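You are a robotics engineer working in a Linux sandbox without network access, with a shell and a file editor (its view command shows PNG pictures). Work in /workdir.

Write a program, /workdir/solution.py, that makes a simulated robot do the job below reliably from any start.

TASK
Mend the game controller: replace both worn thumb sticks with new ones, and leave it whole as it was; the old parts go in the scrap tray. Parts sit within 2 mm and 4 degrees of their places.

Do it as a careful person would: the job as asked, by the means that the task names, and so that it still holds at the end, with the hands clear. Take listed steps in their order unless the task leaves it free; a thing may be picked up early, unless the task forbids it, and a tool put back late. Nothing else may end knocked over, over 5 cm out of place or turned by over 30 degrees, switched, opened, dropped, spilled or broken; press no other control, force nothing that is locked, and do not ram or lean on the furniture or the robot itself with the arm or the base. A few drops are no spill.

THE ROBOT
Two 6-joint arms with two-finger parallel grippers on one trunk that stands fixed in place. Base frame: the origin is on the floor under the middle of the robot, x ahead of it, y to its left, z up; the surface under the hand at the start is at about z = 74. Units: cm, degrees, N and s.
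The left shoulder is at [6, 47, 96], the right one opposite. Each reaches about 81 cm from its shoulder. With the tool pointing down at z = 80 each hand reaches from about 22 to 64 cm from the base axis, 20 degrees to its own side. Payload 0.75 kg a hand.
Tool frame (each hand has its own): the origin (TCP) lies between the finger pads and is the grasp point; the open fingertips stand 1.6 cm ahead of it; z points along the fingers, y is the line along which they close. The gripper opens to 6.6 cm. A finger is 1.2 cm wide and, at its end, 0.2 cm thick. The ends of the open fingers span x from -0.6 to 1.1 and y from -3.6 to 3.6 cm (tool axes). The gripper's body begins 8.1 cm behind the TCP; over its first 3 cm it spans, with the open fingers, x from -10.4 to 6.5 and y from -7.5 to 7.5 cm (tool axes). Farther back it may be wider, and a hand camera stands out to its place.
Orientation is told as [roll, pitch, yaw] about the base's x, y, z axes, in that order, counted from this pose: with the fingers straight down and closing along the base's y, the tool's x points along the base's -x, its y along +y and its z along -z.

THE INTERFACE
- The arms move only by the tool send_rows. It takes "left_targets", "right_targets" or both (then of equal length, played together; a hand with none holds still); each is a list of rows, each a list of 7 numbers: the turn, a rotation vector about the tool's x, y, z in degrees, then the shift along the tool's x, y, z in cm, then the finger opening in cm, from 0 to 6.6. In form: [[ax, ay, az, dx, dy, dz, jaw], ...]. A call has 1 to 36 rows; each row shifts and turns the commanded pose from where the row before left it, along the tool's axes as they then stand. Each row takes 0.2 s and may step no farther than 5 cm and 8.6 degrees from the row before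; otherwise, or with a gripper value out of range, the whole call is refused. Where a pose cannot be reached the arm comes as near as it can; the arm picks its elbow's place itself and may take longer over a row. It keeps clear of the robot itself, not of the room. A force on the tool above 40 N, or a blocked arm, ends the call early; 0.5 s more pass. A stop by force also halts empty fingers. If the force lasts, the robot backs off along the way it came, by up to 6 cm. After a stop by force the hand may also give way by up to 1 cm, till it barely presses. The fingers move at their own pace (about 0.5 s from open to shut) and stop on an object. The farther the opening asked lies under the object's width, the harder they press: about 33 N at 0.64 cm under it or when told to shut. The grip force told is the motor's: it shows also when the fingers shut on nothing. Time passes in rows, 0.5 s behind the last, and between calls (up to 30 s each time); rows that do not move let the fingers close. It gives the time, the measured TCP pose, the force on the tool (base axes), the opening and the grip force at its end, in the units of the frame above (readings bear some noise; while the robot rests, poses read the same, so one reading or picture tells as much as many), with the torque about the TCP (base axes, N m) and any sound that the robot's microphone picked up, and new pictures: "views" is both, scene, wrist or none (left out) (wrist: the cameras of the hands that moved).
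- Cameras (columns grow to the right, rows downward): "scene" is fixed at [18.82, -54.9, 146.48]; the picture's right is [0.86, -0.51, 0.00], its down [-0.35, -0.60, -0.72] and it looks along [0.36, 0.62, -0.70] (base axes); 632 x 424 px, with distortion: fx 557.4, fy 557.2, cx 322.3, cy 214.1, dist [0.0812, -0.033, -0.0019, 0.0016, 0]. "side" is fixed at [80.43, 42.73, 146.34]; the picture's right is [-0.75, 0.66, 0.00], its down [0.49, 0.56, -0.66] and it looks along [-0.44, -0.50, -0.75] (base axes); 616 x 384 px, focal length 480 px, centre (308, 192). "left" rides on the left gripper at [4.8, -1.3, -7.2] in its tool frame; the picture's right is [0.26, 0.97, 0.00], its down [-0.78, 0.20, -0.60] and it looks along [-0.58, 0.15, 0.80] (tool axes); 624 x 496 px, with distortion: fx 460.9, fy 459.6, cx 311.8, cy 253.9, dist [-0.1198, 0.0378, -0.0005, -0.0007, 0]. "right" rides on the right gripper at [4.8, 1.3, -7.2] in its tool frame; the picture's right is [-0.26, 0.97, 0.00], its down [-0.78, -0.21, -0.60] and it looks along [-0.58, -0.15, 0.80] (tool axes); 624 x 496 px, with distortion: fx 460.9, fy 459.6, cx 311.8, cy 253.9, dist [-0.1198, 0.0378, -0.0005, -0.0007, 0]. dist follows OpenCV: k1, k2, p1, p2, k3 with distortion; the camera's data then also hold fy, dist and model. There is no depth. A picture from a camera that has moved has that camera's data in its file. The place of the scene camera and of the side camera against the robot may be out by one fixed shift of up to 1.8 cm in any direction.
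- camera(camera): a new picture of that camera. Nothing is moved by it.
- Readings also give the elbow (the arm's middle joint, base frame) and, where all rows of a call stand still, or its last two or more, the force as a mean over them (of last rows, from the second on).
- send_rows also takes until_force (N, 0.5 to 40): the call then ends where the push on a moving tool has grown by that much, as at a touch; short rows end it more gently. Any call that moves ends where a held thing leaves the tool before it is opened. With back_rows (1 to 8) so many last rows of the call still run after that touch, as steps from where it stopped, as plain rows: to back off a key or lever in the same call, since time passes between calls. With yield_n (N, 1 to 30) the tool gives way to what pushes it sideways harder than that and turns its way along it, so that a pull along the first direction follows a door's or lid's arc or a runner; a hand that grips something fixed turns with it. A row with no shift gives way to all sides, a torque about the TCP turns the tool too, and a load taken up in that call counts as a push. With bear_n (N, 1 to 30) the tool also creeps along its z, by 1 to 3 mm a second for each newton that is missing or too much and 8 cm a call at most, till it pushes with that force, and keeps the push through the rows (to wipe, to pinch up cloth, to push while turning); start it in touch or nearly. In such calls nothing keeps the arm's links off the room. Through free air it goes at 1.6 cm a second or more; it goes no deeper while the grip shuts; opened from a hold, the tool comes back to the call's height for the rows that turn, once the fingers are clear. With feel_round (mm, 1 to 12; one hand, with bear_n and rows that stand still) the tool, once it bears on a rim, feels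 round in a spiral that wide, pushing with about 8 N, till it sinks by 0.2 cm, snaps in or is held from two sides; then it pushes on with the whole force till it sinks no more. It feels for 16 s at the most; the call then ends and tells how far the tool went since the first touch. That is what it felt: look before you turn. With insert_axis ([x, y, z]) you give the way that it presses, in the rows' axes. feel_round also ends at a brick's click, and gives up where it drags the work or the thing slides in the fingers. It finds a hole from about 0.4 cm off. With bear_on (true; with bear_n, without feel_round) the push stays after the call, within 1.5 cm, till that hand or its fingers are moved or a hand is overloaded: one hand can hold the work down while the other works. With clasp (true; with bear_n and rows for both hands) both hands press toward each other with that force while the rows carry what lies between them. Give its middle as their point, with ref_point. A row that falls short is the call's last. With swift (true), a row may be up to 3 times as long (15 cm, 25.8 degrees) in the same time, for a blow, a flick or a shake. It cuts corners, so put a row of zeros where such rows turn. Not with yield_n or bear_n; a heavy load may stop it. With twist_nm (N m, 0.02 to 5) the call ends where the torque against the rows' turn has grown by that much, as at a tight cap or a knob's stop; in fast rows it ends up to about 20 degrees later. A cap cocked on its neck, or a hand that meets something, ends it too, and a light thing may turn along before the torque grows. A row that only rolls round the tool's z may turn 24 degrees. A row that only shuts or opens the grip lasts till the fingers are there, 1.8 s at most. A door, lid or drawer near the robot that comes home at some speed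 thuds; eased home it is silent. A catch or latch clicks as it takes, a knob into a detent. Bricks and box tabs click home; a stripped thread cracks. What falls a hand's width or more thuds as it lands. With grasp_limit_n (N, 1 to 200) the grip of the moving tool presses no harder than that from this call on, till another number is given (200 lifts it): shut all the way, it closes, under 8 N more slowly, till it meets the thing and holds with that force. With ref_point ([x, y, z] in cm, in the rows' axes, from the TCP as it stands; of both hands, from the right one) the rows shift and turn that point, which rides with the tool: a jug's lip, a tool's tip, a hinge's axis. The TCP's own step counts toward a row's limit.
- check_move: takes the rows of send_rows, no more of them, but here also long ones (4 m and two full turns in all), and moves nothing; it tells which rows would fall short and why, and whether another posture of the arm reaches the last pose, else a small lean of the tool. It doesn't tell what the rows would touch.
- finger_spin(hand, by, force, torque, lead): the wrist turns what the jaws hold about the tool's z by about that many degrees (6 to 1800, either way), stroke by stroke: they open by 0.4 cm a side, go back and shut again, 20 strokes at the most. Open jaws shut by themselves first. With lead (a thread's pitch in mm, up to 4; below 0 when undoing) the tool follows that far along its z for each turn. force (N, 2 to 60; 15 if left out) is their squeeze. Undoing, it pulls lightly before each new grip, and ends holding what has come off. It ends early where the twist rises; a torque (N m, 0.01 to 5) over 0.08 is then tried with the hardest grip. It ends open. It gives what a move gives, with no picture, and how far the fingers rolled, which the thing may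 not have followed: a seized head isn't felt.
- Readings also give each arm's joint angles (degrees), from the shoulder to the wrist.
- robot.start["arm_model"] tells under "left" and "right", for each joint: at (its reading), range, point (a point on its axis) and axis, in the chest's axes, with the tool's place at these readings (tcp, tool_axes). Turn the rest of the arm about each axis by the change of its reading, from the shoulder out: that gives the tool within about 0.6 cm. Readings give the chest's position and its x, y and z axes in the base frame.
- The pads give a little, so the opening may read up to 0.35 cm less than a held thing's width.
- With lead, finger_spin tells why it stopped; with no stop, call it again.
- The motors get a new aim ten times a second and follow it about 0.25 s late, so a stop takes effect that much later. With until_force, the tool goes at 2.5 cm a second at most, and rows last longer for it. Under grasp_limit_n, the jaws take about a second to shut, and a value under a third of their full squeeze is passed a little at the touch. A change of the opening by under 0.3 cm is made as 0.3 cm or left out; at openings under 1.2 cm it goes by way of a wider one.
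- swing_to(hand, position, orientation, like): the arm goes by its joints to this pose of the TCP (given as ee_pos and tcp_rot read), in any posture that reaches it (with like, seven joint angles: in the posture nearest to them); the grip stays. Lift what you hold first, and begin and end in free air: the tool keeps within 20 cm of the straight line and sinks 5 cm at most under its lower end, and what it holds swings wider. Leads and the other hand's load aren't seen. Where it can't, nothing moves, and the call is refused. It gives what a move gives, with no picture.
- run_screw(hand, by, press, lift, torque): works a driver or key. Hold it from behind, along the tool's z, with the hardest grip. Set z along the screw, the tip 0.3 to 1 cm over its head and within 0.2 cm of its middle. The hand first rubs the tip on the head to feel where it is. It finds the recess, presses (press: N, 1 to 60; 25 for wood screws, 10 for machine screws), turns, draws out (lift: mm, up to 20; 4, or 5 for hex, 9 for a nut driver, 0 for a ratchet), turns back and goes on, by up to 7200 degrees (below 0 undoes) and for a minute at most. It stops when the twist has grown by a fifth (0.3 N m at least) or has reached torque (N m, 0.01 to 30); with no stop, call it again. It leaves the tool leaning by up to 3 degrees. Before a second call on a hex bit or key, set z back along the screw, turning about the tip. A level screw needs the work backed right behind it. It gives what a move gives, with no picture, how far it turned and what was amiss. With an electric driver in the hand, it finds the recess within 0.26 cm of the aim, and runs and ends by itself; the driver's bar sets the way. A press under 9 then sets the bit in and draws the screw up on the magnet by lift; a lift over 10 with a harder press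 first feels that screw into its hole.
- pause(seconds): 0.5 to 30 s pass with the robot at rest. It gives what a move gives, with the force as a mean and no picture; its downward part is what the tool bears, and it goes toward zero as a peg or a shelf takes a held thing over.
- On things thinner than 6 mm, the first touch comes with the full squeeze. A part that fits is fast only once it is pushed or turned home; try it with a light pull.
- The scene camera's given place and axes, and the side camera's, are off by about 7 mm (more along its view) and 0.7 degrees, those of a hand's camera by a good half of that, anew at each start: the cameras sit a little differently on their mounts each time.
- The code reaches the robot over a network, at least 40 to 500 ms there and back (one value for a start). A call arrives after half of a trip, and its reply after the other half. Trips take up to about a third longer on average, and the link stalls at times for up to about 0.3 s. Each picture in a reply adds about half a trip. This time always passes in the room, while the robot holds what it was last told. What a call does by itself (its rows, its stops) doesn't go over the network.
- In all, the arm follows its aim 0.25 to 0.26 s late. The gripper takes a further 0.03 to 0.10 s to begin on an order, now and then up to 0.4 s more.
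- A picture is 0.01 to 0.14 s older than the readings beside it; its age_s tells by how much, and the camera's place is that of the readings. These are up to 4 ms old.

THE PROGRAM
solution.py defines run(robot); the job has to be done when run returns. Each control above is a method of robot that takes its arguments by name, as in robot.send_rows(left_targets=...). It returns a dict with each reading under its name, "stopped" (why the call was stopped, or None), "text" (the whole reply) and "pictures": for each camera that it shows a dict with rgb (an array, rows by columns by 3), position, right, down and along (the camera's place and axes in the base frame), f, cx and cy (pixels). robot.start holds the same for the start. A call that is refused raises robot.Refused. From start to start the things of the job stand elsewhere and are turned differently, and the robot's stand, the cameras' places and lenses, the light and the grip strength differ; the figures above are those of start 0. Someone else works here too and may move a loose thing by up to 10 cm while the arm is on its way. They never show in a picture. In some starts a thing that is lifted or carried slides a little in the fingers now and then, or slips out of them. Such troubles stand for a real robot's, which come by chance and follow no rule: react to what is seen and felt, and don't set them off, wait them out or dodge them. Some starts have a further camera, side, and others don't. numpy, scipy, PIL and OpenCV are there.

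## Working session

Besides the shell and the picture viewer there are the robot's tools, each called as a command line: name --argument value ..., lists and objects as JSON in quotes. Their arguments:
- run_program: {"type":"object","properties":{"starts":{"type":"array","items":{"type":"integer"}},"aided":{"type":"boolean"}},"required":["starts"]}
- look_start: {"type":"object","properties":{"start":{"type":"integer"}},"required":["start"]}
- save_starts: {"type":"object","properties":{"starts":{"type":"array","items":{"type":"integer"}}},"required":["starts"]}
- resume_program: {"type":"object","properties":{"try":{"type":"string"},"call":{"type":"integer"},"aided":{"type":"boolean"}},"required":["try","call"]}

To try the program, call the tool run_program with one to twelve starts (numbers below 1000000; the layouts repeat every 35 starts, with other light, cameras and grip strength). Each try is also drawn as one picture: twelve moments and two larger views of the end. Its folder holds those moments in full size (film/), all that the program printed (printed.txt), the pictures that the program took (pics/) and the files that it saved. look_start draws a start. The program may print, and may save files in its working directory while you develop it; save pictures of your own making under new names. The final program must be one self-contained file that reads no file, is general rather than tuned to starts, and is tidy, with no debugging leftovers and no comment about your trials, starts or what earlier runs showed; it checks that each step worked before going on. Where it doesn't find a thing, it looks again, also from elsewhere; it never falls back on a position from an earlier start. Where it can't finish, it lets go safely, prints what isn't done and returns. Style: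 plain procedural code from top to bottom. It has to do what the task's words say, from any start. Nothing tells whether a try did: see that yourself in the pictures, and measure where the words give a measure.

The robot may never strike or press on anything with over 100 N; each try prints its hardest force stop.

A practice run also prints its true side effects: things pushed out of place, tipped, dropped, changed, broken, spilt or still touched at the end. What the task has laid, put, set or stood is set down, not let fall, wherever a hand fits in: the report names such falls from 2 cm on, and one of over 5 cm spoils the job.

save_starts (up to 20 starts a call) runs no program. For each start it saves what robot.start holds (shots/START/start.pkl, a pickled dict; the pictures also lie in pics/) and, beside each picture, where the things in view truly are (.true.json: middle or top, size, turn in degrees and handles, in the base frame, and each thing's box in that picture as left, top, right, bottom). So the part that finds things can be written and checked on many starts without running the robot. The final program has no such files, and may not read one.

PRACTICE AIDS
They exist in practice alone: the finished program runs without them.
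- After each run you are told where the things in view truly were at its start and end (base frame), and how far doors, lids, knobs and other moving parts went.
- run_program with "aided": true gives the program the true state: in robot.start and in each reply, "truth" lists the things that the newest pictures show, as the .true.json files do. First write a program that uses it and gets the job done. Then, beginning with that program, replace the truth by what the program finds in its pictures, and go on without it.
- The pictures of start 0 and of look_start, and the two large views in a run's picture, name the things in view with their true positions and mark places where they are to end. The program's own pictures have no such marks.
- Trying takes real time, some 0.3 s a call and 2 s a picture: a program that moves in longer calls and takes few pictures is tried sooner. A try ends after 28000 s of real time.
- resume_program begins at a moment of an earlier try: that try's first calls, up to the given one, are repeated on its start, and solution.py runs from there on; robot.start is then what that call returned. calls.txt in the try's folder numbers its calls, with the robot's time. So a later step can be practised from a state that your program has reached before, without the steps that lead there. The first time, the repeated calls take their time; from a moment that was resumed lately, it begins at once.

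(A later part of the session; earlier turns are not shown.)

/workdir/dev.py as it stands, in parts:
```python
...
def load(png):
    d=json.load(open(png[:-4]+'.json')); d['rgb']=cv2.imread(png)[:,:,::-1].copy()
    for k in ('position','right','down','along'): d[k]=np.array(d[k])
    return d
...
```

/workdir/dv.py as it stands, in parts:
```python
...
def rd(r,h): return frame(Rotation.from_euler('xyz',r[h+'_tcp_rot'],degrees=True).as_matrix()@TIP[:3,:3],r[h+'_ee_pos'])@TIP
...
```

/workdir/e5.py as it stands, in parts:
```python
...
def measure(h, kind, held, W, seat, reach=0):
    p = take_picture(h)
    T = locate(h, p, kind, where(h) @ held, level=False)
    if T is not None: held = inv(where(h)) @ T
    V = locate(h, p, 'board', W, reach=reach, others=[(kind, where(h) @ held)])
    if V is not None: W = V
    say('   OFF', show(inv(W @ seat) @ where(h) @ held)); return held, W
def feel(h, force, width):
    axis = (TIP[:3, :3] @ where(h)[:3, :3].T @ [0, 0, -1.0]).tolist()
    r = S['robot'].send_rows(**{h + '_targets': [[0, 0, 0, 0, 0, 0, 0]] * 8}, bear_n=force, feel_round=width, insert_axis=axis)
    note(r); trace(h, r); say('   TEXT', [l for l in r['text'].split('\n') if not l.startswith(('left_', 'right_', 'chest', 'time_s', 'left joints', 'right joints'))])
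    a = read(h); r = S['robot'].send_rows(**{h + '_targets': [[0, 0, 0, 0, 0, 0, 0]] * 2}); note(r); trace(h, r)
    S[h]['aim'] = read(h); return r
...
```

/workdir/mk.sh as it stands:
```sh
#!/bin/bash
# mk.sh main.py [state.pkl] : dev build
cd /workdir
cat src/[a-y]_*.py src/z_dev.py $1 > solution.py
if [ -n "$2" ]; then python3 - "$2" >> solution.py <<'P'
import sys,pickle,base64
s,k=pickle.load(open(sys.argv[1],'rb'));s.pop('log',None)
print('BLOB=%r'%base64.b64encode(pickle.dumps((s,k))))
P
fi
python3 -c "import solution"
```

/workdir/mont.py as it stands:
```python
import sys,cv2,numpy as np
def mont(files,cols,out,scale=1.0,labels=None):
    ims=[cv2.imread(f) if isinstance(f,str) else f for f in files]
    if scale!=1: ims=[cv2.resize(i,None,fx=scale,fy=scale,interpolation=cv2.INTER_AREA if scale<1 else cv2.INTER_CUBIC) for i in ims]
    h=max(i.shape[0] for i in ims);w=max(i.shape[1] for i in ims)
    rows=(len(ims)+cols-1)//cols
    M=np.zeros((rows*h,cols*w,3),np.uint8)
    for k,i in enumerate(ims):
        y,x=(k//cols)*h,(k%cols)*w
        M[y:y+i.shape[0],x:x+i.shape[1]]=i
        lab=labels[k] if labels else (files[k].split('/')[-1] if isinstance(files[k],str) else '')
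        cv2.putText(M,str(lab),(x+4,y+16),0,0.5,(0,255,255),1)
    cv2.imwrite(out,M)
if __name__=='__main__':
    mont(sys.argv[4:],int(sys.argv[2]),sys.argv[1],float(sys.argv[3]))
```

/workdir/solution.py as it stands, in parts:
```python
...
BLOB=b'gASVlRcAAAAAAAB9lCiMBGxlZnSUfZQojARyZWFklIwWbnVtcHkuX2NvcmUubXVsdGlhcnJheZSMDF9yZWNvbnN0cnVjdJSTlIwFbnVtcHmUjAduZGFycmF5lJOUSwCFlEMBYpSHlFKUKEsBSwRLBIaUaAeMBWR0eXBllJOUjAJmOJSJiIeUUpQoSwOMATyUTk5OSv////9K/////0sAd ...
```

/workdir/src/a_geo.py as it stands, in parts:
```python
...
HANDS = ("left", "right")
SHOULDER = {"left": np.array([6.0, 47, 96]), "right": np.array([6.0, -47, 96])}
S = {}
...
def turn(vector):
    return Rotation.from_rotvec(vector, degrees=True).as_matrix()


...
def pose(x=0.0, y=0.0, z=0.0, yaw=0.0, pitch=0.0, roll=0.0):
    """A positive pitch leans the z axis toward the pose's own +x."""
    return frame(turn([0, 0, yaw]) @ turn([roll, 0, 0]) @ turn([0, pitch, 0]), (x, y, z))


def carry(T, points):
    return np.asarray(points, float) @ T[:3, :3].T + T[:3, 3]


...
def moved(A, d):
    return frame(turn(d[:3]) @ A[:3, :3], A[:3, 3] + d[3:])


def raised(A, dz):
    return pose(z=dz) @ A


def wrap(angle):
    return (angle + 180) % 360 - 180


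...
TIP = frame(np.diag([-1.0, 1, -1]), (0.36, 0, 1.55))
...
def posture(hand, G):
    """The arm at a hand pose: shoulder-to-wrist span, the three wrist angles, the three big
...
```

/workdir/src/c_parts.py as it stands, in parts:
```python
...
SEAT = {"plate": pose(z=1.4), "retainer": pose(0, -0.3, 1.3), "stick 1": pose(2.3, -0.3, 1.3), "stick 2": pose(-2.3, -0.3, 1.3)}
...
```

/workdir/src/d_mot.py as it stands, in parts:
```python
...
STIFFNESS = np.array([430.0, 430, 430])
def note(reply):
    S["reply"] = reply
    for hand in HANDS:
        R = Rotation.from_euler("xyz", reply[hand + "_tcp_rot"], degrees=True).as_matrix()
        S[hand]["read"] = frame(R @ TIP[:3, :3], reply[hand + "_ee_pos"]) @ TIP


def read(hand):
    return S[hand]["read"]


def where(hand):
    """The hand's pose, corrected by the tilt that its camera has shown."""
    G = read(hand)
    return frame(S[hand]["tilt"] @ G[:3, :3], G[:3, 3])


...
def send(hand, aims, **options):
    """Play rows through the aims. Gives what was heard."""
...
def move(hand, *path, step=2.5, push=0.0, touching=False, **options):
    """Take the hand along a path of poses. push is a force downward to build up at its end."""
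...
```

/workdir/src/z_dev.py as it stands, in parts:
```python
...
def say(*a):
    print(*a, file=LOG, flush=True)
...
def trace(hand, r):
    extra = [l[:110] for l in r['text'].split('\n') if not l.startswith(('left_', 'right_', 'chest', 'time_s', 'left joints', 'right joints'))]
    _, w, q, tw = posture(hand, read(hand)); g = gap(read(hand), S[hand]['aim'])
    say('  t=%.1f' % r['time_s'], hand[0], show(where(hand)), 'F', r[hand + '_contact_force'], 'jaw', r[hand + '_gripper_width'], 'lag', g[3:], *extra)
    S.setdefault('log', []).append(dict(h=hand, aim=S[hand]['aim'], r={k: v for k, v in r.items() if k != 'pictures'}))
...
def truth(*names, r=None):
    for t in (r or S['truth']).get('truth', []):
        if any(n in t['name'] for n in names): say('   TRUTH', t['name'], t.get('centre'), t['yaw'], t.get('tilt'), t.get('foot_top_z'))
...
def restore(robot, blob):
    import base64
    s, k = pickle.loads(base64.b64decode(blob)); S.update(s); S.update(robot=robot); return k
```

resume_program --try "011_start1" --call 99 --aided true

```text
start 1: the program ran to its end; ended at 245 s after 60 calls; force stops 0; side effects: gc body is still touched; gc stick0 is still touched; picture: runs/014_start1/film.png
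truly, at the start (base frame, cm): game controller middle [37.7, 6.8, 75.1], turned -104.0 degrees; new thumb stick middle [48.6, 10.4, 75.3], turned 78.0 degrees; new thumb stick middle [51.2, 18.1, 75.3], turned -68.0 degrees; stick retainer middle [39.8, 6.3, 75.7], turned -104.0 degrees; controller faceplate middle [40.1, 6.2, 76.1], turned -104.0 degrees; worn thumb stick middle [40.3, 8.5, 76.6], turned -104.0 degrees; worn thumb stick middle [39.2, 4.1, 76.6], turned -104.0 degrees; scrap top [48.8, -12.0, 74.4], turned -90.0 degrees; scrap tray middle [48.8, -12.0, 75.4], turned -90.0 degrees; cloth tray middle [41.8, -35.0, 75.1], turned -90.0 degrees; flat battery middle [41.8, 51.0, 75.4], turned -90.0 degrees; phone frame middle [32.6, 51.0, 75.4], turned -90.0 degrees; large parts rest middle [41.8, 51.0, 74.9], turned -90.0 degrees; phone back shell middle [51.0, 51.0, 75.5], turned -90.0 degrees; controller leaflet middle [70.4, 8.6, 87.3], turned -87.0 degrees
truly, at the end (base frame, cm): game controller middle [38.4, 7.7, 75.1], turned -105.0 degrees; new thumb stick middle [40.4, 4.7, 80.6], turned 76.0 degrees; new thumb stick middle [51.2, 18.1, 75.3], turned -68.0 degrees; stick retainer middle [38.3, 26.7, 74.4], turned -106.0 degrees; controller faceplate middle [30.3, 26.8, 74.6], turned -106.0 degrees; worn thumb stick middle [44.2, 30.0, 75.3], turned -105.0 degrees; worn thumb stick middle [44.4, 23.6, 75.3], turned -106.0 degrees; scrap top [48.8, -12.0, 74.4], turned -90.0 degrees; scrap tray middle [48.8, -12.0, 75.4], turned -90.0 degrees; controller leaflet middle [70.4, 8.6, 87.3], turned -87.0 degrees; cloth tray middle [41.8, -35.0, 75.1], turned -90.0 degrees
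```

```bash
cd /workdir && grep -v "miss\|see#" runs/014_start1/log.txt | grep -v "51.2, 18.1" | cut -c1-330
```

```text
  t=128.6 l (40.67 4.77 81.09 | 1.1 -1.6 yaw 79.0) F [-4.1, 5.0, 1.8] jaw 3.7 lag [-0.09 -0.14  0.26]
  t=130.4 l (48.82 10.64 81.46 | -19.6 3.9 yaw 78.8) F [-6.2, 3.3, 1.3] jaw 3.7 lag [ 0.04 -0.09 -0.19]
  t=132.2 l (49.05 10.31 77.86 | -20.4 2.0 yaw 81.7) F [1.6, -0.1, 2.2] jaw 3.7 lag [-0.36  0.02 -0.5 ]
  t=134.4 l (49.19 10.74 75.62 | -20.3 2.4 yaw 82.9) F [-3.0, 1.4, 2.3] jaw 3.7 lag [ 0.1   0.24 -0.25]
  t=135.4 l (49.53 10.59 75.99 | -20.7 1.5 yaw 82.7) F [3.2, -2.1, -4.3] jaw 3.7 lag [ 0.59 -0.33  1.45]
  t=136.5 l (49.52 10.52 75.97 | -20.7 1.7 yaw 82.6) F [-8.4, 4.3, 2.3] jaw 3.7 lag [ 0.03 -0.17 -0.06]
  t=137.6 l (49.50 10.55 75.97 | -20.7 1.8 yaw 82.5) F [7.8, -4.7, -3.6] jaw 3.7 lag [-0.07 -0.2   0.99]
  t=138.7 l (49.31 10.67 75.78 | -20.5 2.0 yaw 82.5) F [9.5, -5.2, -4.3] jaw 3.7 lag [ 0.02 -0.25  1.09]
  t=140.4 l (49.27 10.69 75.77 | -20.3 2.0 yaw 82.4) F [6.2, -2.7, -0.7] jaw 1.69 lag [ 0.05 -0.27  1.09]
  t=142.3 l (49.35 10.68 80.23 | -20.2 1.9 yaw 82.0) F [0.2, -0.4, -4.3] jaw 1.69 lag [ 0.3  -0.47  1.56]
  t=145.1 l (43.98 22.32 86.46 | -0.2 -0.2 yaw 78.5) F [7.0, -4.2, -2.0] jaw 1.69 lag [-0.07  0.3   0.79]
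  t=148.3 r (32.94 3.06 83.50 | 4.7 -14.5 yaw 3.5) F [-3.5, -9.4, 0.5] jaw 5.5 lag [-0.25  0.43 -0.12]
  t=150.7 r (31.62 2.26 78.23 | 9.0 -40.0 yaw -3.1) F [0.4, 2.2, 3.0] jaw 5.5 lag [-0.45 -0.23 -0.82]
  t=152.5 r (32.91 2.58 75.97 | 8.6 -40.5 yaw -3.3) F [-2.2, -7.8, 2.3] jaw 5.5 lag [-0.04  0.13 -0.26]
  t=154.3 r (33.81 2.82 74.84 | 9.6 -39.6 yaw -1.9) F [-2.9, -7.5, 3.5] jaw 5.5 lag [ 0.06  0.07 -0.18]
   TRUTH game controller [38.3, 7.3, 75.1] -105.0 0 [74.0, 76.1]
  t=155.7 r (33.84 2.88 74.86 | 9.8 -39.7 yaw -1.8) F [-1.7, -5.1, 2.5] jaw 2.99 lag [ 0.03  0.02 -0.21]
  t=157.8 r (33.94 2.94 74.79 | 9.9 -40.1 yaw -1.1) F [-1.7, -2.9, 10.6] jaw 2.99 lag [-0.25 -0.69 -1.42]
   TRUTH game controller [38.4, 7.5, 75.1] -105.0 1 [73.9, 76.2]
  t=160.6 l (39.73 5.05 79.65 | -18.7 4.9 yaw 78.4) F [-5.7, 6.4, 2.5] jaw 1.69 lag [-0.05 -0.43  0.02]
   OFF (0.07 -0.60 2.77 | -1.8 0.7 yaw -1.0)
SAVED state t 160.6
  t=162.7 l (40.55 5.02 78.75 | -19.4 4.4 yaw 79.3) F [0.1, -0.4, 2.2] jaw 1.69 lag [-0.15  0.18 -0.29]
   OFF (-0.08 0.15 1.86 | 0.3 -0.2 yaw -0.1)
  t=164.3 l (40.50 5.11 78.14 | -19.4 4.6 yaw 79.5) F [-3.9, 4.3, 2.5] jaw 1.69 lag [-0.21 -0.36 -0.03]
   OFF (-0.14 0.06 1.28 | -0.3 0.1 yaw -0.0)
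  t=166.1 l (40.41 5.06 77.33 | -18.9 5.1 yaw 79.6) F [-4.7, 5.2, 2.1] jaw 1.67 lag [-0.18 -0.27  0.04]
   OFF (0.01 0.02 0.48 | -0.7 0.1 yaw -0.6)
  t=183.8 l (40.56 5.00 77.07 | -20.2 4.3 yaw 79.2) F [-5.1, 7.0, 10.4] jaw 1.67 lag [-0.33 -0.21  0.3 ] the left tool went since the first touch: [0.06, -0.03, -0.07]
   TEXT ['the left tool went since the first touch: [0.06, -0.03, -0.07]']
  t=184.9 l (40.57 5.00 77.07 | -20.2 4.3 yaw 79.1) F [-4.2, 5.4, 8.8] jaw 1.67 lag [-0.34 -0.21  0.3 ]
   OFF (0.03 0.04 0.23 | 1.7 0.0 yaw -0.4)
   TRUTH game controller [38.5, 7.5, 75.1] -105.0 0 [73.9, 76.2]
   TRUTH new thumb stick [39.9, 4.7, 76.7] 74.0 1 [75.4, 78.0]
  t=188.7 l (40.44 4.44 80.05 | -20.7 3.7 yaw 79.2) F [-0.2, 1.8, -4.2] jaw 1.67 lag [ 0.91 -0.37  2.51]
   OFF (0.57 0.14 3.08 | 0.2 -0.5 yaw 0.6)
   TRUTH game controller [38.5, 7.5, 75.1] -105.0 1 [73.9, 76.3]
   TRUTH new thumb stick [39.9, 4.2, 79.6] 75.0 1 [78.3, 80.9]
  t=190.9 l (40.23 4.61 78.35 | -19.8 5.0 yaw 79.2) F [-0.3, 0.0, 2.8] jaw 1.67 lag [0.56 0.39 0.68]
   OFF (0.44 -0.15 1.50 | -0.1 0.3 yaw -0.4)
  t=192.5 l (40.71 4.90 78.36 | -20.3 4.3 yaw 79.3) F [4.9, -4.7, -2.8] jaw 1.67 lag [0.89 0.2  1.98]
   OFF (0.04 0.23 1.45 | 0.1 0.0 yaw 0.6)
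  t=194.3 l (40.65 5.13 77.44 | -20.3 5.1 yaw 78.6) F [-0.7, -0.3, 2.1] jaw 1.67 lag [0.56 0.37 0.66]
   OFF (-0.13 0.06 0.55 | 0.0 -0.2 yaw -0.7)
  t=212.1 l (40.69 5.09 77.05 | -22.3 3.0 yaw 79.9) F [3.8, -2.3, 11.3] jaw 1.67 lag [0.51 0.4  1.05] the left tool went since the first touch: [-0.04, 0.05, -0.07]
   TEXT ['the left tool went since the first touch: [-0.04, 0.05, -0.07]']
  t=213.3 l (40.69 5.09 77.04 | -22.3 3.0 yaw 79.9) F [3.3, 0.2, 11.8] jaw 1.67 lag [0.51 0.4  1.06]
   OFF (0.00 0.01 0.19 | 2.9 -1.0 yaw 0.9)
   TRUTH game controller [38.6, 7.5, 75.1] -105.0 0 [73.9, 76.2]
   TRUTH new thumb stick [40.0, 4.8, 76.7] 76.0 2 [75.3, 78.0]
  t=216.9 l (40.49 5.39 79.84 | -21.2 4.1 yaw 78.6) F [-0.8, -0.5, -3.7] jaw 1.67 lag [ 1.75 -0.57  3.32]
   OFF (-0.16 0.15 2.87 | 0.7 -0.2 yaw -0.3)
   TRUTH game controller [38.4, 7.8, 75.1] -105.0 1 [73.9, 76.3]
   TRUTH new thumb stick [39.9, 5.1, 79.4] 74.0 1 [78.1, 80.7]
  t=218.7 l (40.01 5.70 78.41 | -19.6 6.2 yaw 77.7) F [-5.9, 5.6, 1.8] jaw 1.67 lag [ 1.24 -0.66  1.66]
   OFF (-0.37 -0.43 1.53 | -1.9 1.0 yaw -2.0)
  t=220.3 l (40.65 5.38 78.13 | -20.4 4.0 yaw 79.4) F [7.2, -5.5, -3.7] jaw 1.67 lag [ 1.1  -0.77  2.78]
   OFF (-0.14 0.29 1.24 | 0.7 0.6 yaw 0.2)
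  t=222.1 l (40.26 5.25 77.55 | -21.1 4.8 yaw 79.3) F [0.0, -0.9, 2.6] jaw 1.67 lag [ 1.19 -0.28  1.36]
   OFF (0.07 -0.12 0.65 | 0.2 -0.3 yaw -0.1)
  t=240.1 l (40.51 5.27 77.07 | -22.7 3.8 yaw 79.8) F [6.0, -4.3, 8.9] jaw 1.67 lag [ 0.94 -0.29  1.84] the left tool went since the first touch: [-0.02, -0.01, -0.08]
   TEXT ['the left tool went since the first touch: [-0.02, -0.01, -0.08]']
  t=241.2 l (40.51 5.27 77.07 | -22.7 3.8 yaw 79.8) F [6.3, -3.6, 8.2] jaw 1.67 lag [ 0.94 -0.29  1.84]
   OFF (0.03 -0.01 0.23 | 2.5 -0.4 yaw 0.0)
   TRUTH game controller [38.4, 7.7, 75.1] -105.0 0 [74.0, 76.2]
   TRUTH new thumb stick [39.8, 5.0, 76.7] 75.0 2 [75.4, 78.0]
  t=244.8 l (40.97 4.97 81.03 | -23.3 2.2 yaw 80.0) F [-0.6, -0.4, -5.2] jaw 1.67 lag [ 1.68 -0.62  2.84]
   OFF (0.13 0.70 4.08 | 1.4 -0.9 yaw 1.8)
   TRUTH game controller [38.4, 7.7, 75.1] -105.0 1 [73.9, 76.3]
   TRUTH new thumb stick [40.4, 4.7, 80.6] 76.0 3 [79.3, 81.9]
```

```bash
cd /workdir && ls runs/012_start1/*.pkl runs/014_start1/*.pkl; cat t12.py; grep -n "160.6" runs/014_start1/calls.txt; cat > t14.py <<'E'
exec(open('dv.py').read())
def arm6(hand,G):
    v = carry(G, (0.36, 0, 21.55)) - SHOULDER[hand]
    span,w,a,tw=posture(hand,G)
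    up, out = np.array([0, 0, 1.0]), np.r_[v[:2], 0] / norm(v[:2]); side = np.cross(up, out)
    rise=np.radians(-a[1]); elbow = 30.6 * (np.cos(rise) * out + np.sin(rise) * up); fore=(v-elbow)/norm(v-elbow)
    r=G[:3,3]-SHOULDER[hand]-v
    ax=[fore,turn(fore*w[0])@side,-G[:3,2]]
    return np.r_[a,w],np.c_[tw,np.array([[*x,*np.radians(np.cross(x,r))] for x in ax]).T]
s,k=pickle.load(open(sys.argv[1],'rb'))
X=[];Y=[]
for e in s['log']:
    h=e['h'];r=e['r'];G=rd(r,h)
    if 'stopped' in r['text'] or r['stopped']: break
    q,J=arm6(h,G);qa,_=arm6(h,e['aim'])
    F=np.array(r[h+'_contact_force']);M=np.array(r[h+'_ft_torque'])*100+np.cross(np.array(r[h+'_ee_pos'])-G[:3,3],F)
    tau=J[:3].T@M+np.degrees(J[3:]).T@F
    X.append(wrap(qa-q));Y.append(-tau)
X=np.array(X);Y=np.array(Y);print(len(X))
for j in range(6):
    A=np.c_[X[:,j],np.ones(len(X))];c=np.linalg.lstsq(A,Y[:,j],rcond=None)[0];print(j,c,(A@c-Y[:,j]).std(),'range',X[:,j].min(),X[:,j].max(), 'zero at',-c[1]/c[0])
for x,y in zip(X[:26],Y[:26]):print(x.round(2),y.round(0))
E
python3 t14.py runs/012_start1/state1.pkl
```

```text
runs/012_start1/state1.pkl
runs/012_start1/state2.pkl
runs/014_start1/state.pkl
from dv import *
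s,k=pickle.load(open(sys.argv[1],'rb'))
def Q(G): _,w,q,_=posture('left',G);return np.r_[q,w]
L=s['log'];a0=Q(L[0]['aim']);q0=np.array(L[0]['r']['left_joint angles'])
for l in L:
    a=Q(l['aim']);q=Q(rd(l['r'],'left'));jq=np.array(l['r']['left_joint angles'])
    print('%-5s'%l.get('j',''),'aim',' '.join('%5.2f'%v for v in (a-a0)[:5]),'| q',' '.join('%5.2f'%v for v in (q-a0)[:5]),'| raw',' '.join('%4.1f'%v for v in (jq-q0)[[0,1,3,4,5]]),l['r']['left_contact_force'])
125:125 160.6 s send_rows
47
0 [85.38   7.806] 47.12301419086223 range -0.3763993349347743 0.4823337199585467 zero at -0.0914241423109653
1 [279.089 177.282] 161.85649582425265 range -1.803895369281264 2.500111587616402 zero at -0.6352179099944782
2 [ 329.483 -153.337] 112.82499480795984 range -0.4307016730974169 1.5967712612506375 zero at 0.46538681398302995
3 [88.727 43.633] 27.32438996609116 range -0.8990619058377547 0.3211261212429122 zero at -0.4917664659445196
4 [108.751  -5.108] 96.67390989523633 range -0.7594130868804996 0.31379744158527956 zero at 0.04696963306649278
5 [12.001 -5.955] 4.7536688913556935 range -0.29728225084807036 0.863740403985986 zero at 0.4962149448310428
[-0.06 -0.25  0.02 -0.28 -0.02 -0.12] [ -37.  -77. -183.  -13. -129.   -2.]
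[ 0.11  0.13  0.21 -0.75 -0.34  0.86] [  56. -100. -294.  -34. -199.    4.]
[-0.1   0.38  0.44 -0.49 -0.16  0.26] [  9. 171. 107.  18.   9.  -9.]
[ 0.32  0.18  0.29 -0.43 -0.5   0.31] [  86.  125.  -80.   21. -125.    2.]
[ 0.41 -1.52  0.01 -0.47 -0.48  0.35] [  12. -214. -131.  -20.  -15.    3.]
[ 0.48 -1.37  0.64 -0.44  0.    0.42] [-52. -39. 233.  23. 200.   3.]
[ 0.43  0.13 -0.12 -0.32 -0.19  0.15] [  72.  -96. -266.  -19. -171.    3.]
[ 0.39  0.08 -0.01 -0.21 -0.25  0.26] [  81.   37. -121.   -2. -119.   -0.]
[ 0.24 -1.71  0.18 -0.19 -0.35 -0.18] [ -19. -209. -122.  -35.   -4.   -7.]
[-0.11 -1.26  0.55 -0.55 -0.14 -0.09] [-86. -25. 223.  -0. 165. -10.]
[ 0.34  0.08 -0.07 -0.81 -0.27  0.54] [  57. -100. -266.  -40. -159.   -7.]
[-0.13 -1.56 -0.25 -0.75 -0.12  0.49] [  43. -218. -120.  -18.  -19.   -1.]
[-0.13 -1.53  0.53 -0.47  0.31  0.41] [-67. -51. 192.   7. 162.  -2.]
[-0.05  0.07  0.35 -0.73  0.07  0.36] [  7.  53. -90. -15. -76.  -7.]
[-0.12 -1.51  0.07 -0.44 -0.22  0.18] [ -40. -160.  -49.  -25.   18.    0.]
[-0.17 -1.48  0.1  -0.71 -0.27  0.15] [  -9. -215. -118.  -33.  -12.   -7.]
[-0.21  0.28  0.46 -0.49 -0.4   0.15] [ 15. 222. -22.   3. -86.  -1.]
[-0.05  0.48  0.53 -0.52 -0.22  0.2 ] [ 68. 270.  30.  21. -73.  -5.]
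[-0.05  1.06  0.64 -0.48 -0.    0.24] [ 15. 547. 135.  26. -83. -14.]
[-0.17  1.55  0.94 -0.13 -0.43  0.12] [  19.  775.  189.   53. -133.   -6.]
[-0.24  2.08  1.16  0.25 -0.38 -0.03] [ -16. 1073.  424.   99.  -85.   -4.]
[-0.28  2.43  1.6   0.13 -0.76  0.1 ] [ -11. 1130.  446.  107.  -97.  -15.]
[ 0.01 -0.07  0.5  -0.87 -0.58  0.62] [ 101.  -16. -173.   -8. -134.   -2.]
[ 0.03 -0.06  0.49 -0.9  -0.48  0.65] [ 38.  15. -83.  -3. -75.   1.]
[-0.23 -1.8   0.23 -0.47 -0.27 -0.03] [   2. -262. -143.  -36.   -1.   -5.]
[-0.19 -1.74  0.39 -0.58 -0.39  0.07] [ -96. -145.    4.  -33.   62.   -3.]
```

```bash
cd /workdir && python3 - <<'E'
s=open('e5.py').read()
s=s[:s.index('def feel(')]+'''
def bear(h, n, **k):
    axis = (TIP[:3, :3] @ where(h)[:3, :3].T @ [0, 0, -1.0]).tolist()
    try:
        r = S['robot'].send_rows(**{h + '_targets': [[0, 0, 0, 0, 0, 0, 0]] * n}, insert_axis=axis, **k)
    except S['robot'].Refused as e:
        say('REFUSED', e); return ''
    note(r); trace(h, r); return r['text']
def shove(h, f):
    tw = posture(h, read(h))[3]; bend = tw @ (np.degrees(tw[5]) * -f / STIFFNESS); A = S[h]['aim']
    return send(h, [moved(A, bend * k / 3) for k in (1, 2, 3, 3)])
def run(robot):
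    k = restore(robot, BLOB); h, g = HANDS; W, held = k['W'], k['held']
    seat = SEAT['stick 1']
    for trial, (dx, dy) in enumerate(((0.15, 0.15), (-0.2, 0.1), (0.1, -0.25), (-0.15, -0.15))):
        say('TRIAL', trial)
        for dz in (2, 1.3, 0.7):
            move(h, raised(W @ seat @ pose(dx, dy), dz) @ inv(held), step=0.3); held, W = measure(h, 'new', held, W, seat)
        t = bear(h, 4, bear_n=20, feel_round=4); held, W = measure(h, 'new', held, W, seat); truth('game', 'new')
        for n in range(4):
            if 'heard' in t: break
            t = shove(h, 4) if trial % 2 else bear(h, 10, bear_n=10 + 4 * n)
            held, W = measure(h, 'new', held, W, seat)
        truth('game', 'new')
        move(h, raised(where(h), 3.5), step=0.3); held, W = measure(h, 'new', held, W, seat, 0.6); truth('game', 'new')
'''
open('e6.py','w').write(s)
E
./mk.sh e6.py runs/014_start1/state.pkl; sed -n 124,128p runs/014_start1/calls.txt
```

```text
124 158.0 s camera
125 160.6 s send_rows
126 160.9 s camera
127 162.7 s send_rows
128 162.9 s camera
```

resume_program --try "014_start1" --call 126 --aided true

```text
start 1: the program ran to its end; ended at 309 s after 70 calls; force stops 0; side effects: gc body is still touched; gc stick0 is still touched; picture: runs/015_start1/film.png
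truly, at the start (base frame, cm): game controller middle [37.7, 6.8, 75.1], turned -104.0 degrees; new thumb stick middle [48.6, 10.4, 75.3], turned 78.0 degrees; new thumb stick middle [51.2, 18.1, 75.3], turned -68.0 degrees; stick retainer middle [39.8, 6.3, 75.7], turned -104.0 degrees; controller faceplate middle [40.1, 6.2, 76.1], turned -104.0 degrees; worn thumb stick middle [40.3, 8.5, 76.6], turned -104.0 degrees; worn thumb stick middle [39.2, 4.1, 76.6], turned -104.0 degrees; scrap top [48.8, -12.0, 74.4], turned -90.0 degrees; scrap tray middle [48.8, -12.0, 75.4], turned -90.0 degrees; cloth tray middle [41.8, -35.0, 75.1], turned -90.0 degrees; flat battery middle [41.8, 51.0, 75.4], turned -90.0 degrees; phone frame middle [32.6, 51.0, 75.4], turned -90.0 degrees; large parts rest middle [41.8, 51.0, 74.9], turned -90.0 degrees; phone back shell middle [51.0, 51.0, 75.5], turned -90.0 degrees; controller leaflet middle [70.4, 8.6, 87.3], turned -87.0 degrees
truly, at the end (base frame, cm): game controller middle [39.8, 6.5, 75.1], turned -108.0 degrees; new thumb stick middle [41.1, 3.7, 76.6], turned 72.0 degrees; new thumb stick middle [51.2, 18.1, 75.3], turned -68.0 degrees; stick retainer middle [38.3, 26.7, 74.4], turned -106.0 degrees; controller faceplate middle [30.3, 26.8, 74.6], turned -106.0 degrees; worn thumb stick middle [44.2, 30.0, 75.3], turned -105.0 degrees; worn thumb stick middle [44.4, 23.6, 75.3], turned -106.0 degrees; scrap top [48.8, -12.0, 74.4], turned -90.0 degrees; scrap tray middle [48.8, -12.0, 75.4], turned -90.0 degrees; controller leaflet middle [70.4, 8.6, 87.3], turned -87.0 degrees; cloth tray middle [41.8, -35.0, 75.1], turned -90.0 degrees
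```

```bash
cd /workdir && grep -v "miss\|see#" runs/015_start1/log.txt | grep -v "51.2, 18.1" | cut -c1-230
```

```text
TRIAL 0
  t=162.7 l (40.65 4.82 78.74 | -19.4 4.4 yaw 79.3) F [1.0, -1.3, 1.7] jaw 1.69 lag [-0.13  0.2  -0.28]
   OFF (0.09 0.32 1.86 | -0.2 -0.1 yaw 0.3)
  t=164.3 l (40.71 4.80 78.25 | -19.6 4.6 yaw 79.1) F [0.5, 0.1, 1.9] jaw 1.69 lag [-0.45 -0.08 -0.31]
   OFF (0.09 0.36 1.36 | 0.5 -0.0 yaw -0.1)
  t=166.1 l (40.55 4.95 77.38 | -19.1 4.9 yaw 79.3) F [-3.4, 3.5, 2.5] jaw 1.69 lag [-0.29 -0.23 -0.07]
   OFF (-0.01 0.13 0.51 | -0.3 0.2 yaw -0.4)
  t=183.8 l (40.66 4.94 77.05 | -21.1 2.9 yaw 80.6) F [1.0, 3.0, 11.1] jaw 1.67 lag [-0.41 -0.22  0.26] the left tool went since the first touch: [-0.03, 0.03, -0.07]
   OFF (0.01 0.01 0.22 | 2.7 -0.2 yaw 1.4)
   TRUTH game controller [38.6, 7.4, 75.1] -106.0 1 [73.9, 76.2]
   TRUTH new thumb stick [40.0, 4.6, 76.7] 76.0 2 [75.4, 78.0]
  t=186.8 l (40.65 4.94 77.05 | -21.3 2.2 yaw 80.0) F [2.3, 1.3, 12.2] jaw 1.67 lag [-0.4  -0.22  0.26]
   OFF (0.02 0.01 0.22 | 2.7 -0.1 yaw 1.1)
  t=189.9 l (40.65 4.93 77.03 | -21.3 2.5 yaw 79.9) F [1.4, 2.8, 15.3] jaw 1.67 lag [-0.39 -0.21  0.28]
   OFF (0.02 0.01 0.20 | 2.7 -0.1 yaw 0.9)
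  t=192.9 l (40.71 4.89 76.93 | -21.4 2.5 yaw 80.1) F [-3.5, 8.1, 19.1] jaw 1.65 lag [-0.45 -0.17  0.38] heard: snap
   OFF (0.00 0.01 0.13 | 1.2 -0.2 yaw 0.9)
   TRUTH game controller [38.6, 7.4, 75.1] -106.0 0 [73.9, 76.2]
   TRUTH new thumb stick [40.0, 4.6, 76.6] 75.0 1 [75.3, 77.9]
  t=196.5 l (40.28 5.29 77.22 | -21.5 1.5 yaw 80.3) F [7.7, -5.0, -13.2] jaw 1.67 lag [ 1.1  -1.29  5.1 ]
   OFF (-0.00 0.01 0.14 | 0.7 -0.2 yaw 1.0)
   TRUTH game controller [38.3, 7.8, 75.3] -105.0 3 [73.8, 76.8]
   TRUTH new thumb stick [39.6, 5.0, 76.9] 76.0 3 [75.5, 78.2]
TRIAL 1
  t=199.1 l (39.69 5.70 77.88 | -21.0 5.7 yaw 79.9) F [5.1, -5.0, -19.9] jaw 1.72 lag [ 2.33 -1.22  6.36]
   OFF (-0.31 -0.53 0.75 | 2.6 2.2 yaw 1.4)
  t=200.9 l (40.77 4.78 80.62 | -23.8 8.7 yaw 78.6) F [-7.0, 4.3, 1.8] jaw 1.72 lag [ 1.77 -0.17  2.72] heard: pop
   OFF (0.45 0.61 3.46 | -0.2 -1.2 yaw 0.6)
  t=204.1 l (40.56 5.67 77.83 | -22.5 8.4 yaw 78.1) F [1.8, -0.4, 1.7] jaw 1.69 lag [ 1.19 -0.18  2.33]
   OFF (-0.38 0.51 0.65 | 1.2 -0.7 yaw -1.5)
  t=221.6 l (40.40 5.28 77.11 | -27.6 6.6 yaw 77.4) F [0.5, -0.1, 4.0] jaw 1.65 lag [1.35 0.21 3.05] the left tool went since the first touch: [-0.33, -0.33, -0.53] stopped in row 4 (left hand): it sank and bears again, or is held
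   OFF (0.05 0.43 0.00 | 1.3 -3.2 yaw -1.4)
   TRUTH game controller [38.2, 7.8, 75.1] -105.0 0 [74.0, 76.1]
   TRUTH new thumb stick [39.6, 5.0, 76.7] 74.0 2 [75.4, 78.0]
  t=223.4 l (40.42 5.26 77.13 | -27.8 6.6 yaw 77.4) F [2.7, -0.4, 4.9] jaw 1.65 lag [1.07 0.45 2.44]
   OFF (0.08 0.49 0.00 | 1.3 -3.4 yaw -1.5)
  t=225.2 l (40.42 5.27 77.12 | -27.8 6.6 yaw 77.7) F [-0.7, 1.6, 8.9] jaw 1.65 lag [0.81 0.65 1.86]
   OFF (0.06 0.49 -0.00 | 1.1 -3.4 yaw -1.3)
  t=227.0 l (40.42 5.27 77.10 | -27.8 6.7 yaw 77.6) F [-3.4, 4.5, 13.4] jaw 1.65 lag [0.56 0.87 1.28]
   OFF (0.05 0.49 -0.01 | 1.1 -3.4 yaw -1.4)
  t=228.8 l (40.46 5.25 77.07 | -27.7 7.2 yaw 77.9) F [-5.9, 7.3, 17.6] jaw 1.65 lag [0.27 1.1  0.72]
   OFF (0.07 0.52 -0.01 | 0.6 -3.6 yaw -1.3)
   TRUTH game controller [38.2, 7.8, 75.1] -105.0 0 [74.0, 76.1]
   TRUTH new thumb stick [39.7, 5.0, 76.7] 74.0 1 [75.4, 78.0]
  t=232.6 l (41.11 4.60 81.02 | -32.6 5.1 yaw 76.9) F [6.2, -4.6, -3.9] jaw 1.65 lag [ 1.54 -0.19  3.84]
   OFF (0.46 0.50 4.06 | 4.1 -5.4 yaw -0.4)
   TRUTH game controller [38.5, 7.6, 75.1] -105.0 0 [74.0, 76.1]
   TRUTH new thumb stick [40.2, 4.3, 80.5] 74.0 7 [79.1, 82.0]
TRIAL 2
  t=235.4 l (40.47 5.05 78.56 | -23.2 6.4 yaw 78.3) F [-6.5, 5.6, 1.3] jaw 1.65 lag [ 1.31 -0.03  2.8 ]
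   OFF (-0.03 -0.14 1.68 | -0.1 0.8 yaw 0.1)
  t=236.9 l (40.37 4.93 78.01 | -23.4 6.5 yaw 78.2) F [-0.8, -0.2, 1.9] jaw 1.65 lag [1.34 0.52 2.57]
   OFF (0.12 -0.23 1.13 | -0.5 0.2 yaw -0.4)
  t=238.5 l (40.52 4.89 77.58 | -23.9 6.0 yaw 78.5) F [1.7, -1.8, 2.1] jaw 1.65 lag [1.2  0.45 2.62]
   OFF (0.16 -0.06 0.73 | -0.1 0.3 yaw -0.0)
  t=256.5 l (40.67 4.87 77.11 | -24.2 6.6 yaw 78.4) F [-7.3, 7.7, 8.6] jaw 1.65 lag [1.05 0.47 3.09] the left tool went since the first touch: [0.04, -0.07, -0.01]
   OFF (0.03 0.06 0.25 | 0.1 0.2 yaw -0.3)
   TRUTH game controller [38.5, 7.5, 75.1] -105.0 0 [74.0, 76.1]
   TRUTH new thumb stick [40.0, 4.7, 76.7] 75.0 1 [75.4, 78.0]
  t=259.5 l (40.80 4.81 77.10 | -24.5 6.4 yaw 78.3) F [-3.6, 6.7, 12.1] jaw 1.65 lag [0.92 0.53 3.1 ]
   OFF (0.03 0.06 0.24 | 0.4 0.1 yaw -0.2)
  t=262.4 l (40.84 4.77 77.09 | -24.6 6.2 yaw 78.4) F [-6.0, 10.2, 14.2] jaw 1.65 lag [0.88 0.57 3.11]
   OFF (0.02 0.05 0.24 | 0.3 0.0 yaw -0.0)
  t=265.4 l (40.92 4.69 77.08 | -25.0 6.1 yaw 78.3) F [-5.2, 9.3, 17.5] jaw 1.65 lag [0.8  0.65 3.12]
   OFF (0.03 0.05 0.23 | 0.2 -0.1 yaw -0.0)
  t=268.4 l (41.02 4.61 76.98 | -25.1 6.1 yaw 78.3) F [-9.6, 14.0, 21.7] jaw 1.65 lag [0.7  0.73 3.22] heard: snap
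   OFF (-0.01 0.02 0.15 | 0.3 -0.2 yaw 0.2)
   TRUTH game controller [38.8, 7.2, 75.1] -106.0 0 [74.0, 76.1]
   TRUTH new thumb stick [40.2, 4.4, 76.6] 74.0 0 [75.3, 77.8]
  t=272.0 l (40.97 4.81 77.17 | -24.2 6.6 yaw 77.9) F [4.8, -2.5, -13.2] jaw 1.67 lag [ 2.24 -0.39  7.9 ]
   OFF (0.00 0.02 0.14 | 0.3 -0.1 yaw -0.1)
   TRUTH game controller [38.9, 7.4, 75.2] -106.0 1 [74.1, 76.4]
   TRUTH new thumb stick [40.3, 4.6, 76.7] 74.0 1 [75.5, 78.0]
TRIAL 3
  t=274.6 l (40.74 5.39 78.28 | -23.8 7.7 yaw 77.9) F [9.8, -8.3, -16.6] jaw 1.69 lag [ 2.4  -0.24  8.3 ]
   OFF (-0.54 -0.29 1.19 | 1.3 1.6 yaw 0.1)
  t=276.1 l (41.09 5.24 78.68 | -24.7 8.8 yaw 78.3) F [-9.6, 9.0, -8.0] jaw 1.72 lag [ 2.38 -0.51  6.96]
   OFF (0.01 0.02 0.46 | -0.8 3.8 yaw 0.5)
  t=277.7 l (41.24 5.16 78.85 | -26.1 10.8 yaw 78.4) F [8.6, -7.0, -14.8] jaw 1.72 lag [ 2.31 -0.19  8.12]
   OFF (-0.01 0.05 0.20 | -0.2 -0.6 yaw 0.7)
  t=297.5 l (41.49 4.24 77.21 | -34.9 12.3 yaw 75.7) F [-6.2, 7.9, 10.4] jaw 1.67 lag [2.05 0.74 9.76] the left tool went since the first touch: [-0.14, 0.04, -0.22]
   OFF (0.75 0.42 -1.34 | -1.8 -3.2 yaw -0.2)
   TRUTH game controller [39.2, 7.0, 75.1] -107.0 0 [74.0, 76.1]
   TRUTH new thumb stick [40.5, 4.2, 76.6] 73.0 0 [75.3, 77.8]
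  t=299.3 l (41.52 4.23 77.20 | -35.2 12.1 yaw 76.2) F [2.2, 5.4, 15.3] jaw 1.67 lag [1.76 0.94 9.17]
   OFF (0.74 0.44 -1.38 | -1.9 -3.2 yaw 0.3)
  t=301.1 l (41.53 4.22 77.20 | -35.4 12.0 yaw 76.4) F [-1.8, 8.4, 19.0] jaw 1.67 lag [1.49 1.15 8.56]
   OFF (0.77 0.45 -1.35 | -2.1 -3.2 yaw 0.7)
  t=302.8 l (41.55 4.20 77.19 | -35.6 12.1 yaw 76.5) F [-4.0, 10.2, 24.8] jaw 1.67 lag [1.21 1.35 7.96]
   OFF (0.78 0.50 -1.34 | -2.2 -3.4 yaw 1.0)
  t=304.6 l (41.56 4.21 77.19 | -35.6 12.0 yaw 76.7) F [-6.7, 12.8, 26.3] jaw 1.67 lag [0.94 1.54 7.35]
   OFF (0.79 0.51 -1.38 | -2.1 -3.1 yaw 0.2)
   TRUTH game controller [39.2, 6.9, 75.1] -107.0 0 [74.0, 76.1]
   TRUTH new thumb stick [40.6, 4.1, 76.6] 73.0 0 [75.3, 77.8]
  t=308.2 l (42.23 3.76 77.33 | -39.1 12.4 yaw 75.8) F [7.9, -1.8, -6.0] jaw 1.67 lag [ 2.24 -0.03 11.95]
   OFF (1.06 1.24 -1.24 | -2.4 -4.3 yaw -0.1)
   TRUTH game controller [39.8, 6.5, 75.1] -108.0 0 [74.0, 76.2]
   TRUTH new thumb stick [41.1, 3.6, 76.6] 72.0 0 [75.3, 77.9]
```

```bash
cd /workdir
cat > t15.py <<'E'
exec(open('t14.py').read().split('s,k=')[0])
for f in sys.argv[1:]:
  s,k=pickle.load(open(f,'rb'))
  for hand in HANDS:
    L=[e for e in s['log'] if e['h']==hand];rows=[];prev=None
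    for e in L:
        r=e['r']
        if r['stopped']: break
        q,_=arm6(hand,rd(r,hand));qa,_=arm6(hand,e['aim'])
        if prev is not None and abs(r[hand+'_contact_force'][2])<6: rows.append(np.r_[wrap(q-prev),wrap(qa-q),q,rd(r,hand)[2,3]])
        prev=q
    R=np.array(rows)
    if len(R)<4: continue
    print(f,hand,len(R))
    for j in range(6):
        p=R[R[:,j]>0.5,6+j];m=R[R[:,j]<-0.5,6+j]
        print(' ',j,'+',np.sort(p).round(1),'\n     -',np.sort(m).round(1))
E
python3 t15.py runs/011_start1/state.pkl; ls runs/*/*.pkl
```

```text
runs/011_start1/state.pkl left 48
  0 + [0.1 0.1 0.1 0.4 0.4 0.5 0.6 0.8] 
     - [-0.3 -0.1 -0.1 -0.   0. ]
  1 + [-0.2 -0.  -0.  -0.   0.   0.1  0.1  0.2  0.2  0.2  0.2  0.2  0.2  0.3  0.3  0.3  0.3  0.4  0.6  0.6] 
     - [-1.6 -1.5 -1.4 -1.3 -1.2 -1.2 -0.9 -0.8 -0.8 -0.6 -0.5  0.1]
  2 + [0.4 0.5 0.5 0.6 0.7 0.9 1.2] 
     - [-0.4 -0.2 -0.2 -0.1 -0.1 -0.1 -0.   0.   0.1  0.2  0.3]
  3 + [-0.5 -0.5 -0.4 -0.3 -0.3 -0.3 -0.1 -0.1 -0.   0.   0.2  0.4  0.5] 
     - [-1.3 -1.1 -1.  -0.9 -0.8 -0.8 -0.6 -0.6 -0.4 -0.4 -0.2 -0.2 -0.1 -0.1  0.2  0.3  0.4  0.6]
  4 + [-0.4 -0.3 -0.3 -0.3 -0.2 -0.1 -0.1 -0.1 -0.   0.   0.1  0.2] 
     - [-0.8 -0.7 -0.7 -0.6 -0.5 -0.5 -0.5 -0.3 -0.3 -0.3 -0.2 -0.2 -0.2 -0.1 -0.  -0.   0.   0.1  0.2  0.3]
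  5 + [0.  0.1 0.1 0.1 0.1 0.2 0.3 0.3 0.3 0.4 0.5 0.6 0.6 0.7 0.7 0.7 0.8 0.9 1.2 1.2] 
     - [-0.6 -0.5 -0.4 -0.3 -0.2 -0.2 -0.2 -0.1 -0.1 -0.  -0.   0.   0.6]
runs/011_start1/state.pkl right 8
  0 + [0.4] 
     - [-0.1 -0.1 -0. ]
  1 + [0.2 0.2] 
     - [-0.2]
  2 + [-0.5  0.9] 
     - [-0.1  0.1  0.4]
  3 + [-0.3] 
     - [-0.5  0.1]
  4 + [-0.2] 
     - [-0.6 -0.6 -0.6]
  5 + [0.  0.9] 
     - [0.1 0.1]
runs/003_start0/log0.pkl
runs/004_start0/log.pkl
runs/009_start32/state.pkl
runs/011_start1/state.pkl
runs/012_start1/state1.pkl
runs/012_start1/state2.pkl
runs/013_start1/state.pkl
runs/014_start1/state.pkl
```

```bash
cd /workdir && grep "see#" runs/015_start1/log.txt | sed -n 13,34p | cut -c1-170; python3 mont.py v/a.png 3 0.7 runs/015_start1/see0{14,22,24,26}_board.jpg runs/012_start1/see0{50,68}_*.jpg
```

```text
  see#13 l new 80/83 (40.93 4.86 76.17 | -0.3 -0.9 yaw -100.1) hand in it (-0.04 0.00 0.78 | 0.4 -21.4 yaw -179.7)
  see#14 l board 81/98 (41.65 7.07 74.75 | 0.1 0.2 yaw -100.9) hand in it (2.26 -0.31 2.20 | 1.9 -21.5 yaw -179.1)
  see#15 l new 84/86 (40.53 5.27 76.50 | 0.7 -3.0 yaw -99.5) hand in it (-0.04 -0.01 0.78 | -0.6 -22.6 yaw -179.7)
  see#16 l board 81/98 (41.29 7.50 75.12 | 1.0 -2.3 yaw -100.5) hand in it (2.26 -0.31 2.22 | 0.4 -22.8 yaw -178.9)
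  see#17 l new 81/83 (40.03 5.65 77.10 | 1.6 -3.0 yaw -99.1) hand in it (-0.04 -0.05 0.80 | -4.8 -23.7 yaw 179.4)
  see#18 l board 17/106 (40.93 7.39 74.20 | -8.5 0.2 yaw -100.3) hand in it (2.38 -0.58 3.41 | -3.1 -13.2 yaw -179.4)
  see#19 l new 79/82 (41.01 4.70 79.81 | -1.1 0.4 yaw -99.9) hand in it (-0.04 -0.02 0.81 | -4.3 -23.7 yaw 178.5)
  see#20 l board 41/126 (41.14 7.43 75.14 | 6.1 7.0 yaw -106.6) hand in it (2.22 -0.18 5.67 | 6.3 -29.2 yaw -176.7)
  see#21 l new 80/81 (40.78 5.63 77.08 | 0.6 -0.0 yaw -100.9) hand in it (-0.03 -0.04 0.78 | -3.9 -24.2 yaw 179.0)
  see#22 l board 84/99 (40.85 7.61 75.17 | 1.5 1.0 yaw -99.5) hand in it (1.89 0.16 2.73 | -3.5 -24.8 yaw 177.3)
  see#23 l new 80/83 (40.64 5.21 76.43 | -3.4 -0.7 yaw -100.9) hand in it (-0.01 -0.02 0.72 | -2.5 -25.2 yaw 178.7)
  see#24 l board 17/101 (41.10 7.48 74.60 | -2.4 -0.3 yaw -101.1) hand in it (2.37 -0.01 2.45 | -1.9 -26.1 yaw 178.7)
  see#25 l new 78/83 (40.69 5.17 76.43 | -3.5 -0.7 yaw -100.9) hand in it (-0.01 -0.01 0.72 | -2.4 -25.2 yaw 178.7)
  see#26 l board 32/103 (41.07 7.11 74.09 | -4.8 -7.1 yaw -99.1) hand in it (2.12 0.31 2.91 | -9.3 -25.0 yaw 178.5)
  see#27 l new 80/83 (40.70 5.18 76.42 | -3.6 -0.5 yaw -100.7) hand in it (-0.01 -0.01 0.72 | -2.4 -25.1 yaw 178.7)
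  see#28 l board 17/93 (41.05 7.59 75.05 | 0.6 -1.0 yaw -99.7) hand in it (2.36 0.06 2.13 | -2.6 -29.3 yaw 177.6)
  see#29 l new 80/83 (40.70 5.19 76.41 | -3.5 -0.6 yaw -100.8) hand in it (-0.01 -0.02 0.71 | -2.4 -25.1 yaw 178.8)
  see#30 l board 12/94 (41.16 7.57 75.04 | 0.9 -3.2 yaw -100.5) hand in it (2.32 0.05 2.14 | -4.2 -30.0 yaw 178.9)
  see#31 l new 79/83 (40.72 5.17 76.41 | -3.7 -0.0 yaw -100.7) hand in it (-0.01 -0.02 0.71 | -2.5 -25.0 yaw 178.8)
  see#32 l board 33/93 (41.52 7.43 75.18 | -5.7 -14.0 yaw -99.3) hand in it (2.42 0.03 1.85 | -16.2 -25.6 yaw -179.1)
  see#33 l new 80/84 (41.34 4.48 80.35 | -8.7 -1.5 yaw -100.6) hand in it (-0.02 0.01 0.74 | -1.7 -24.6 yaw 178.2)
  see#34 l board 87/109 (41.49 6.98 74.87 | -2.6 1.6 yaw -100.3) hand in it (2.68 0.15 6.09 | 1.9 -30.0 yaw 176.8)
```

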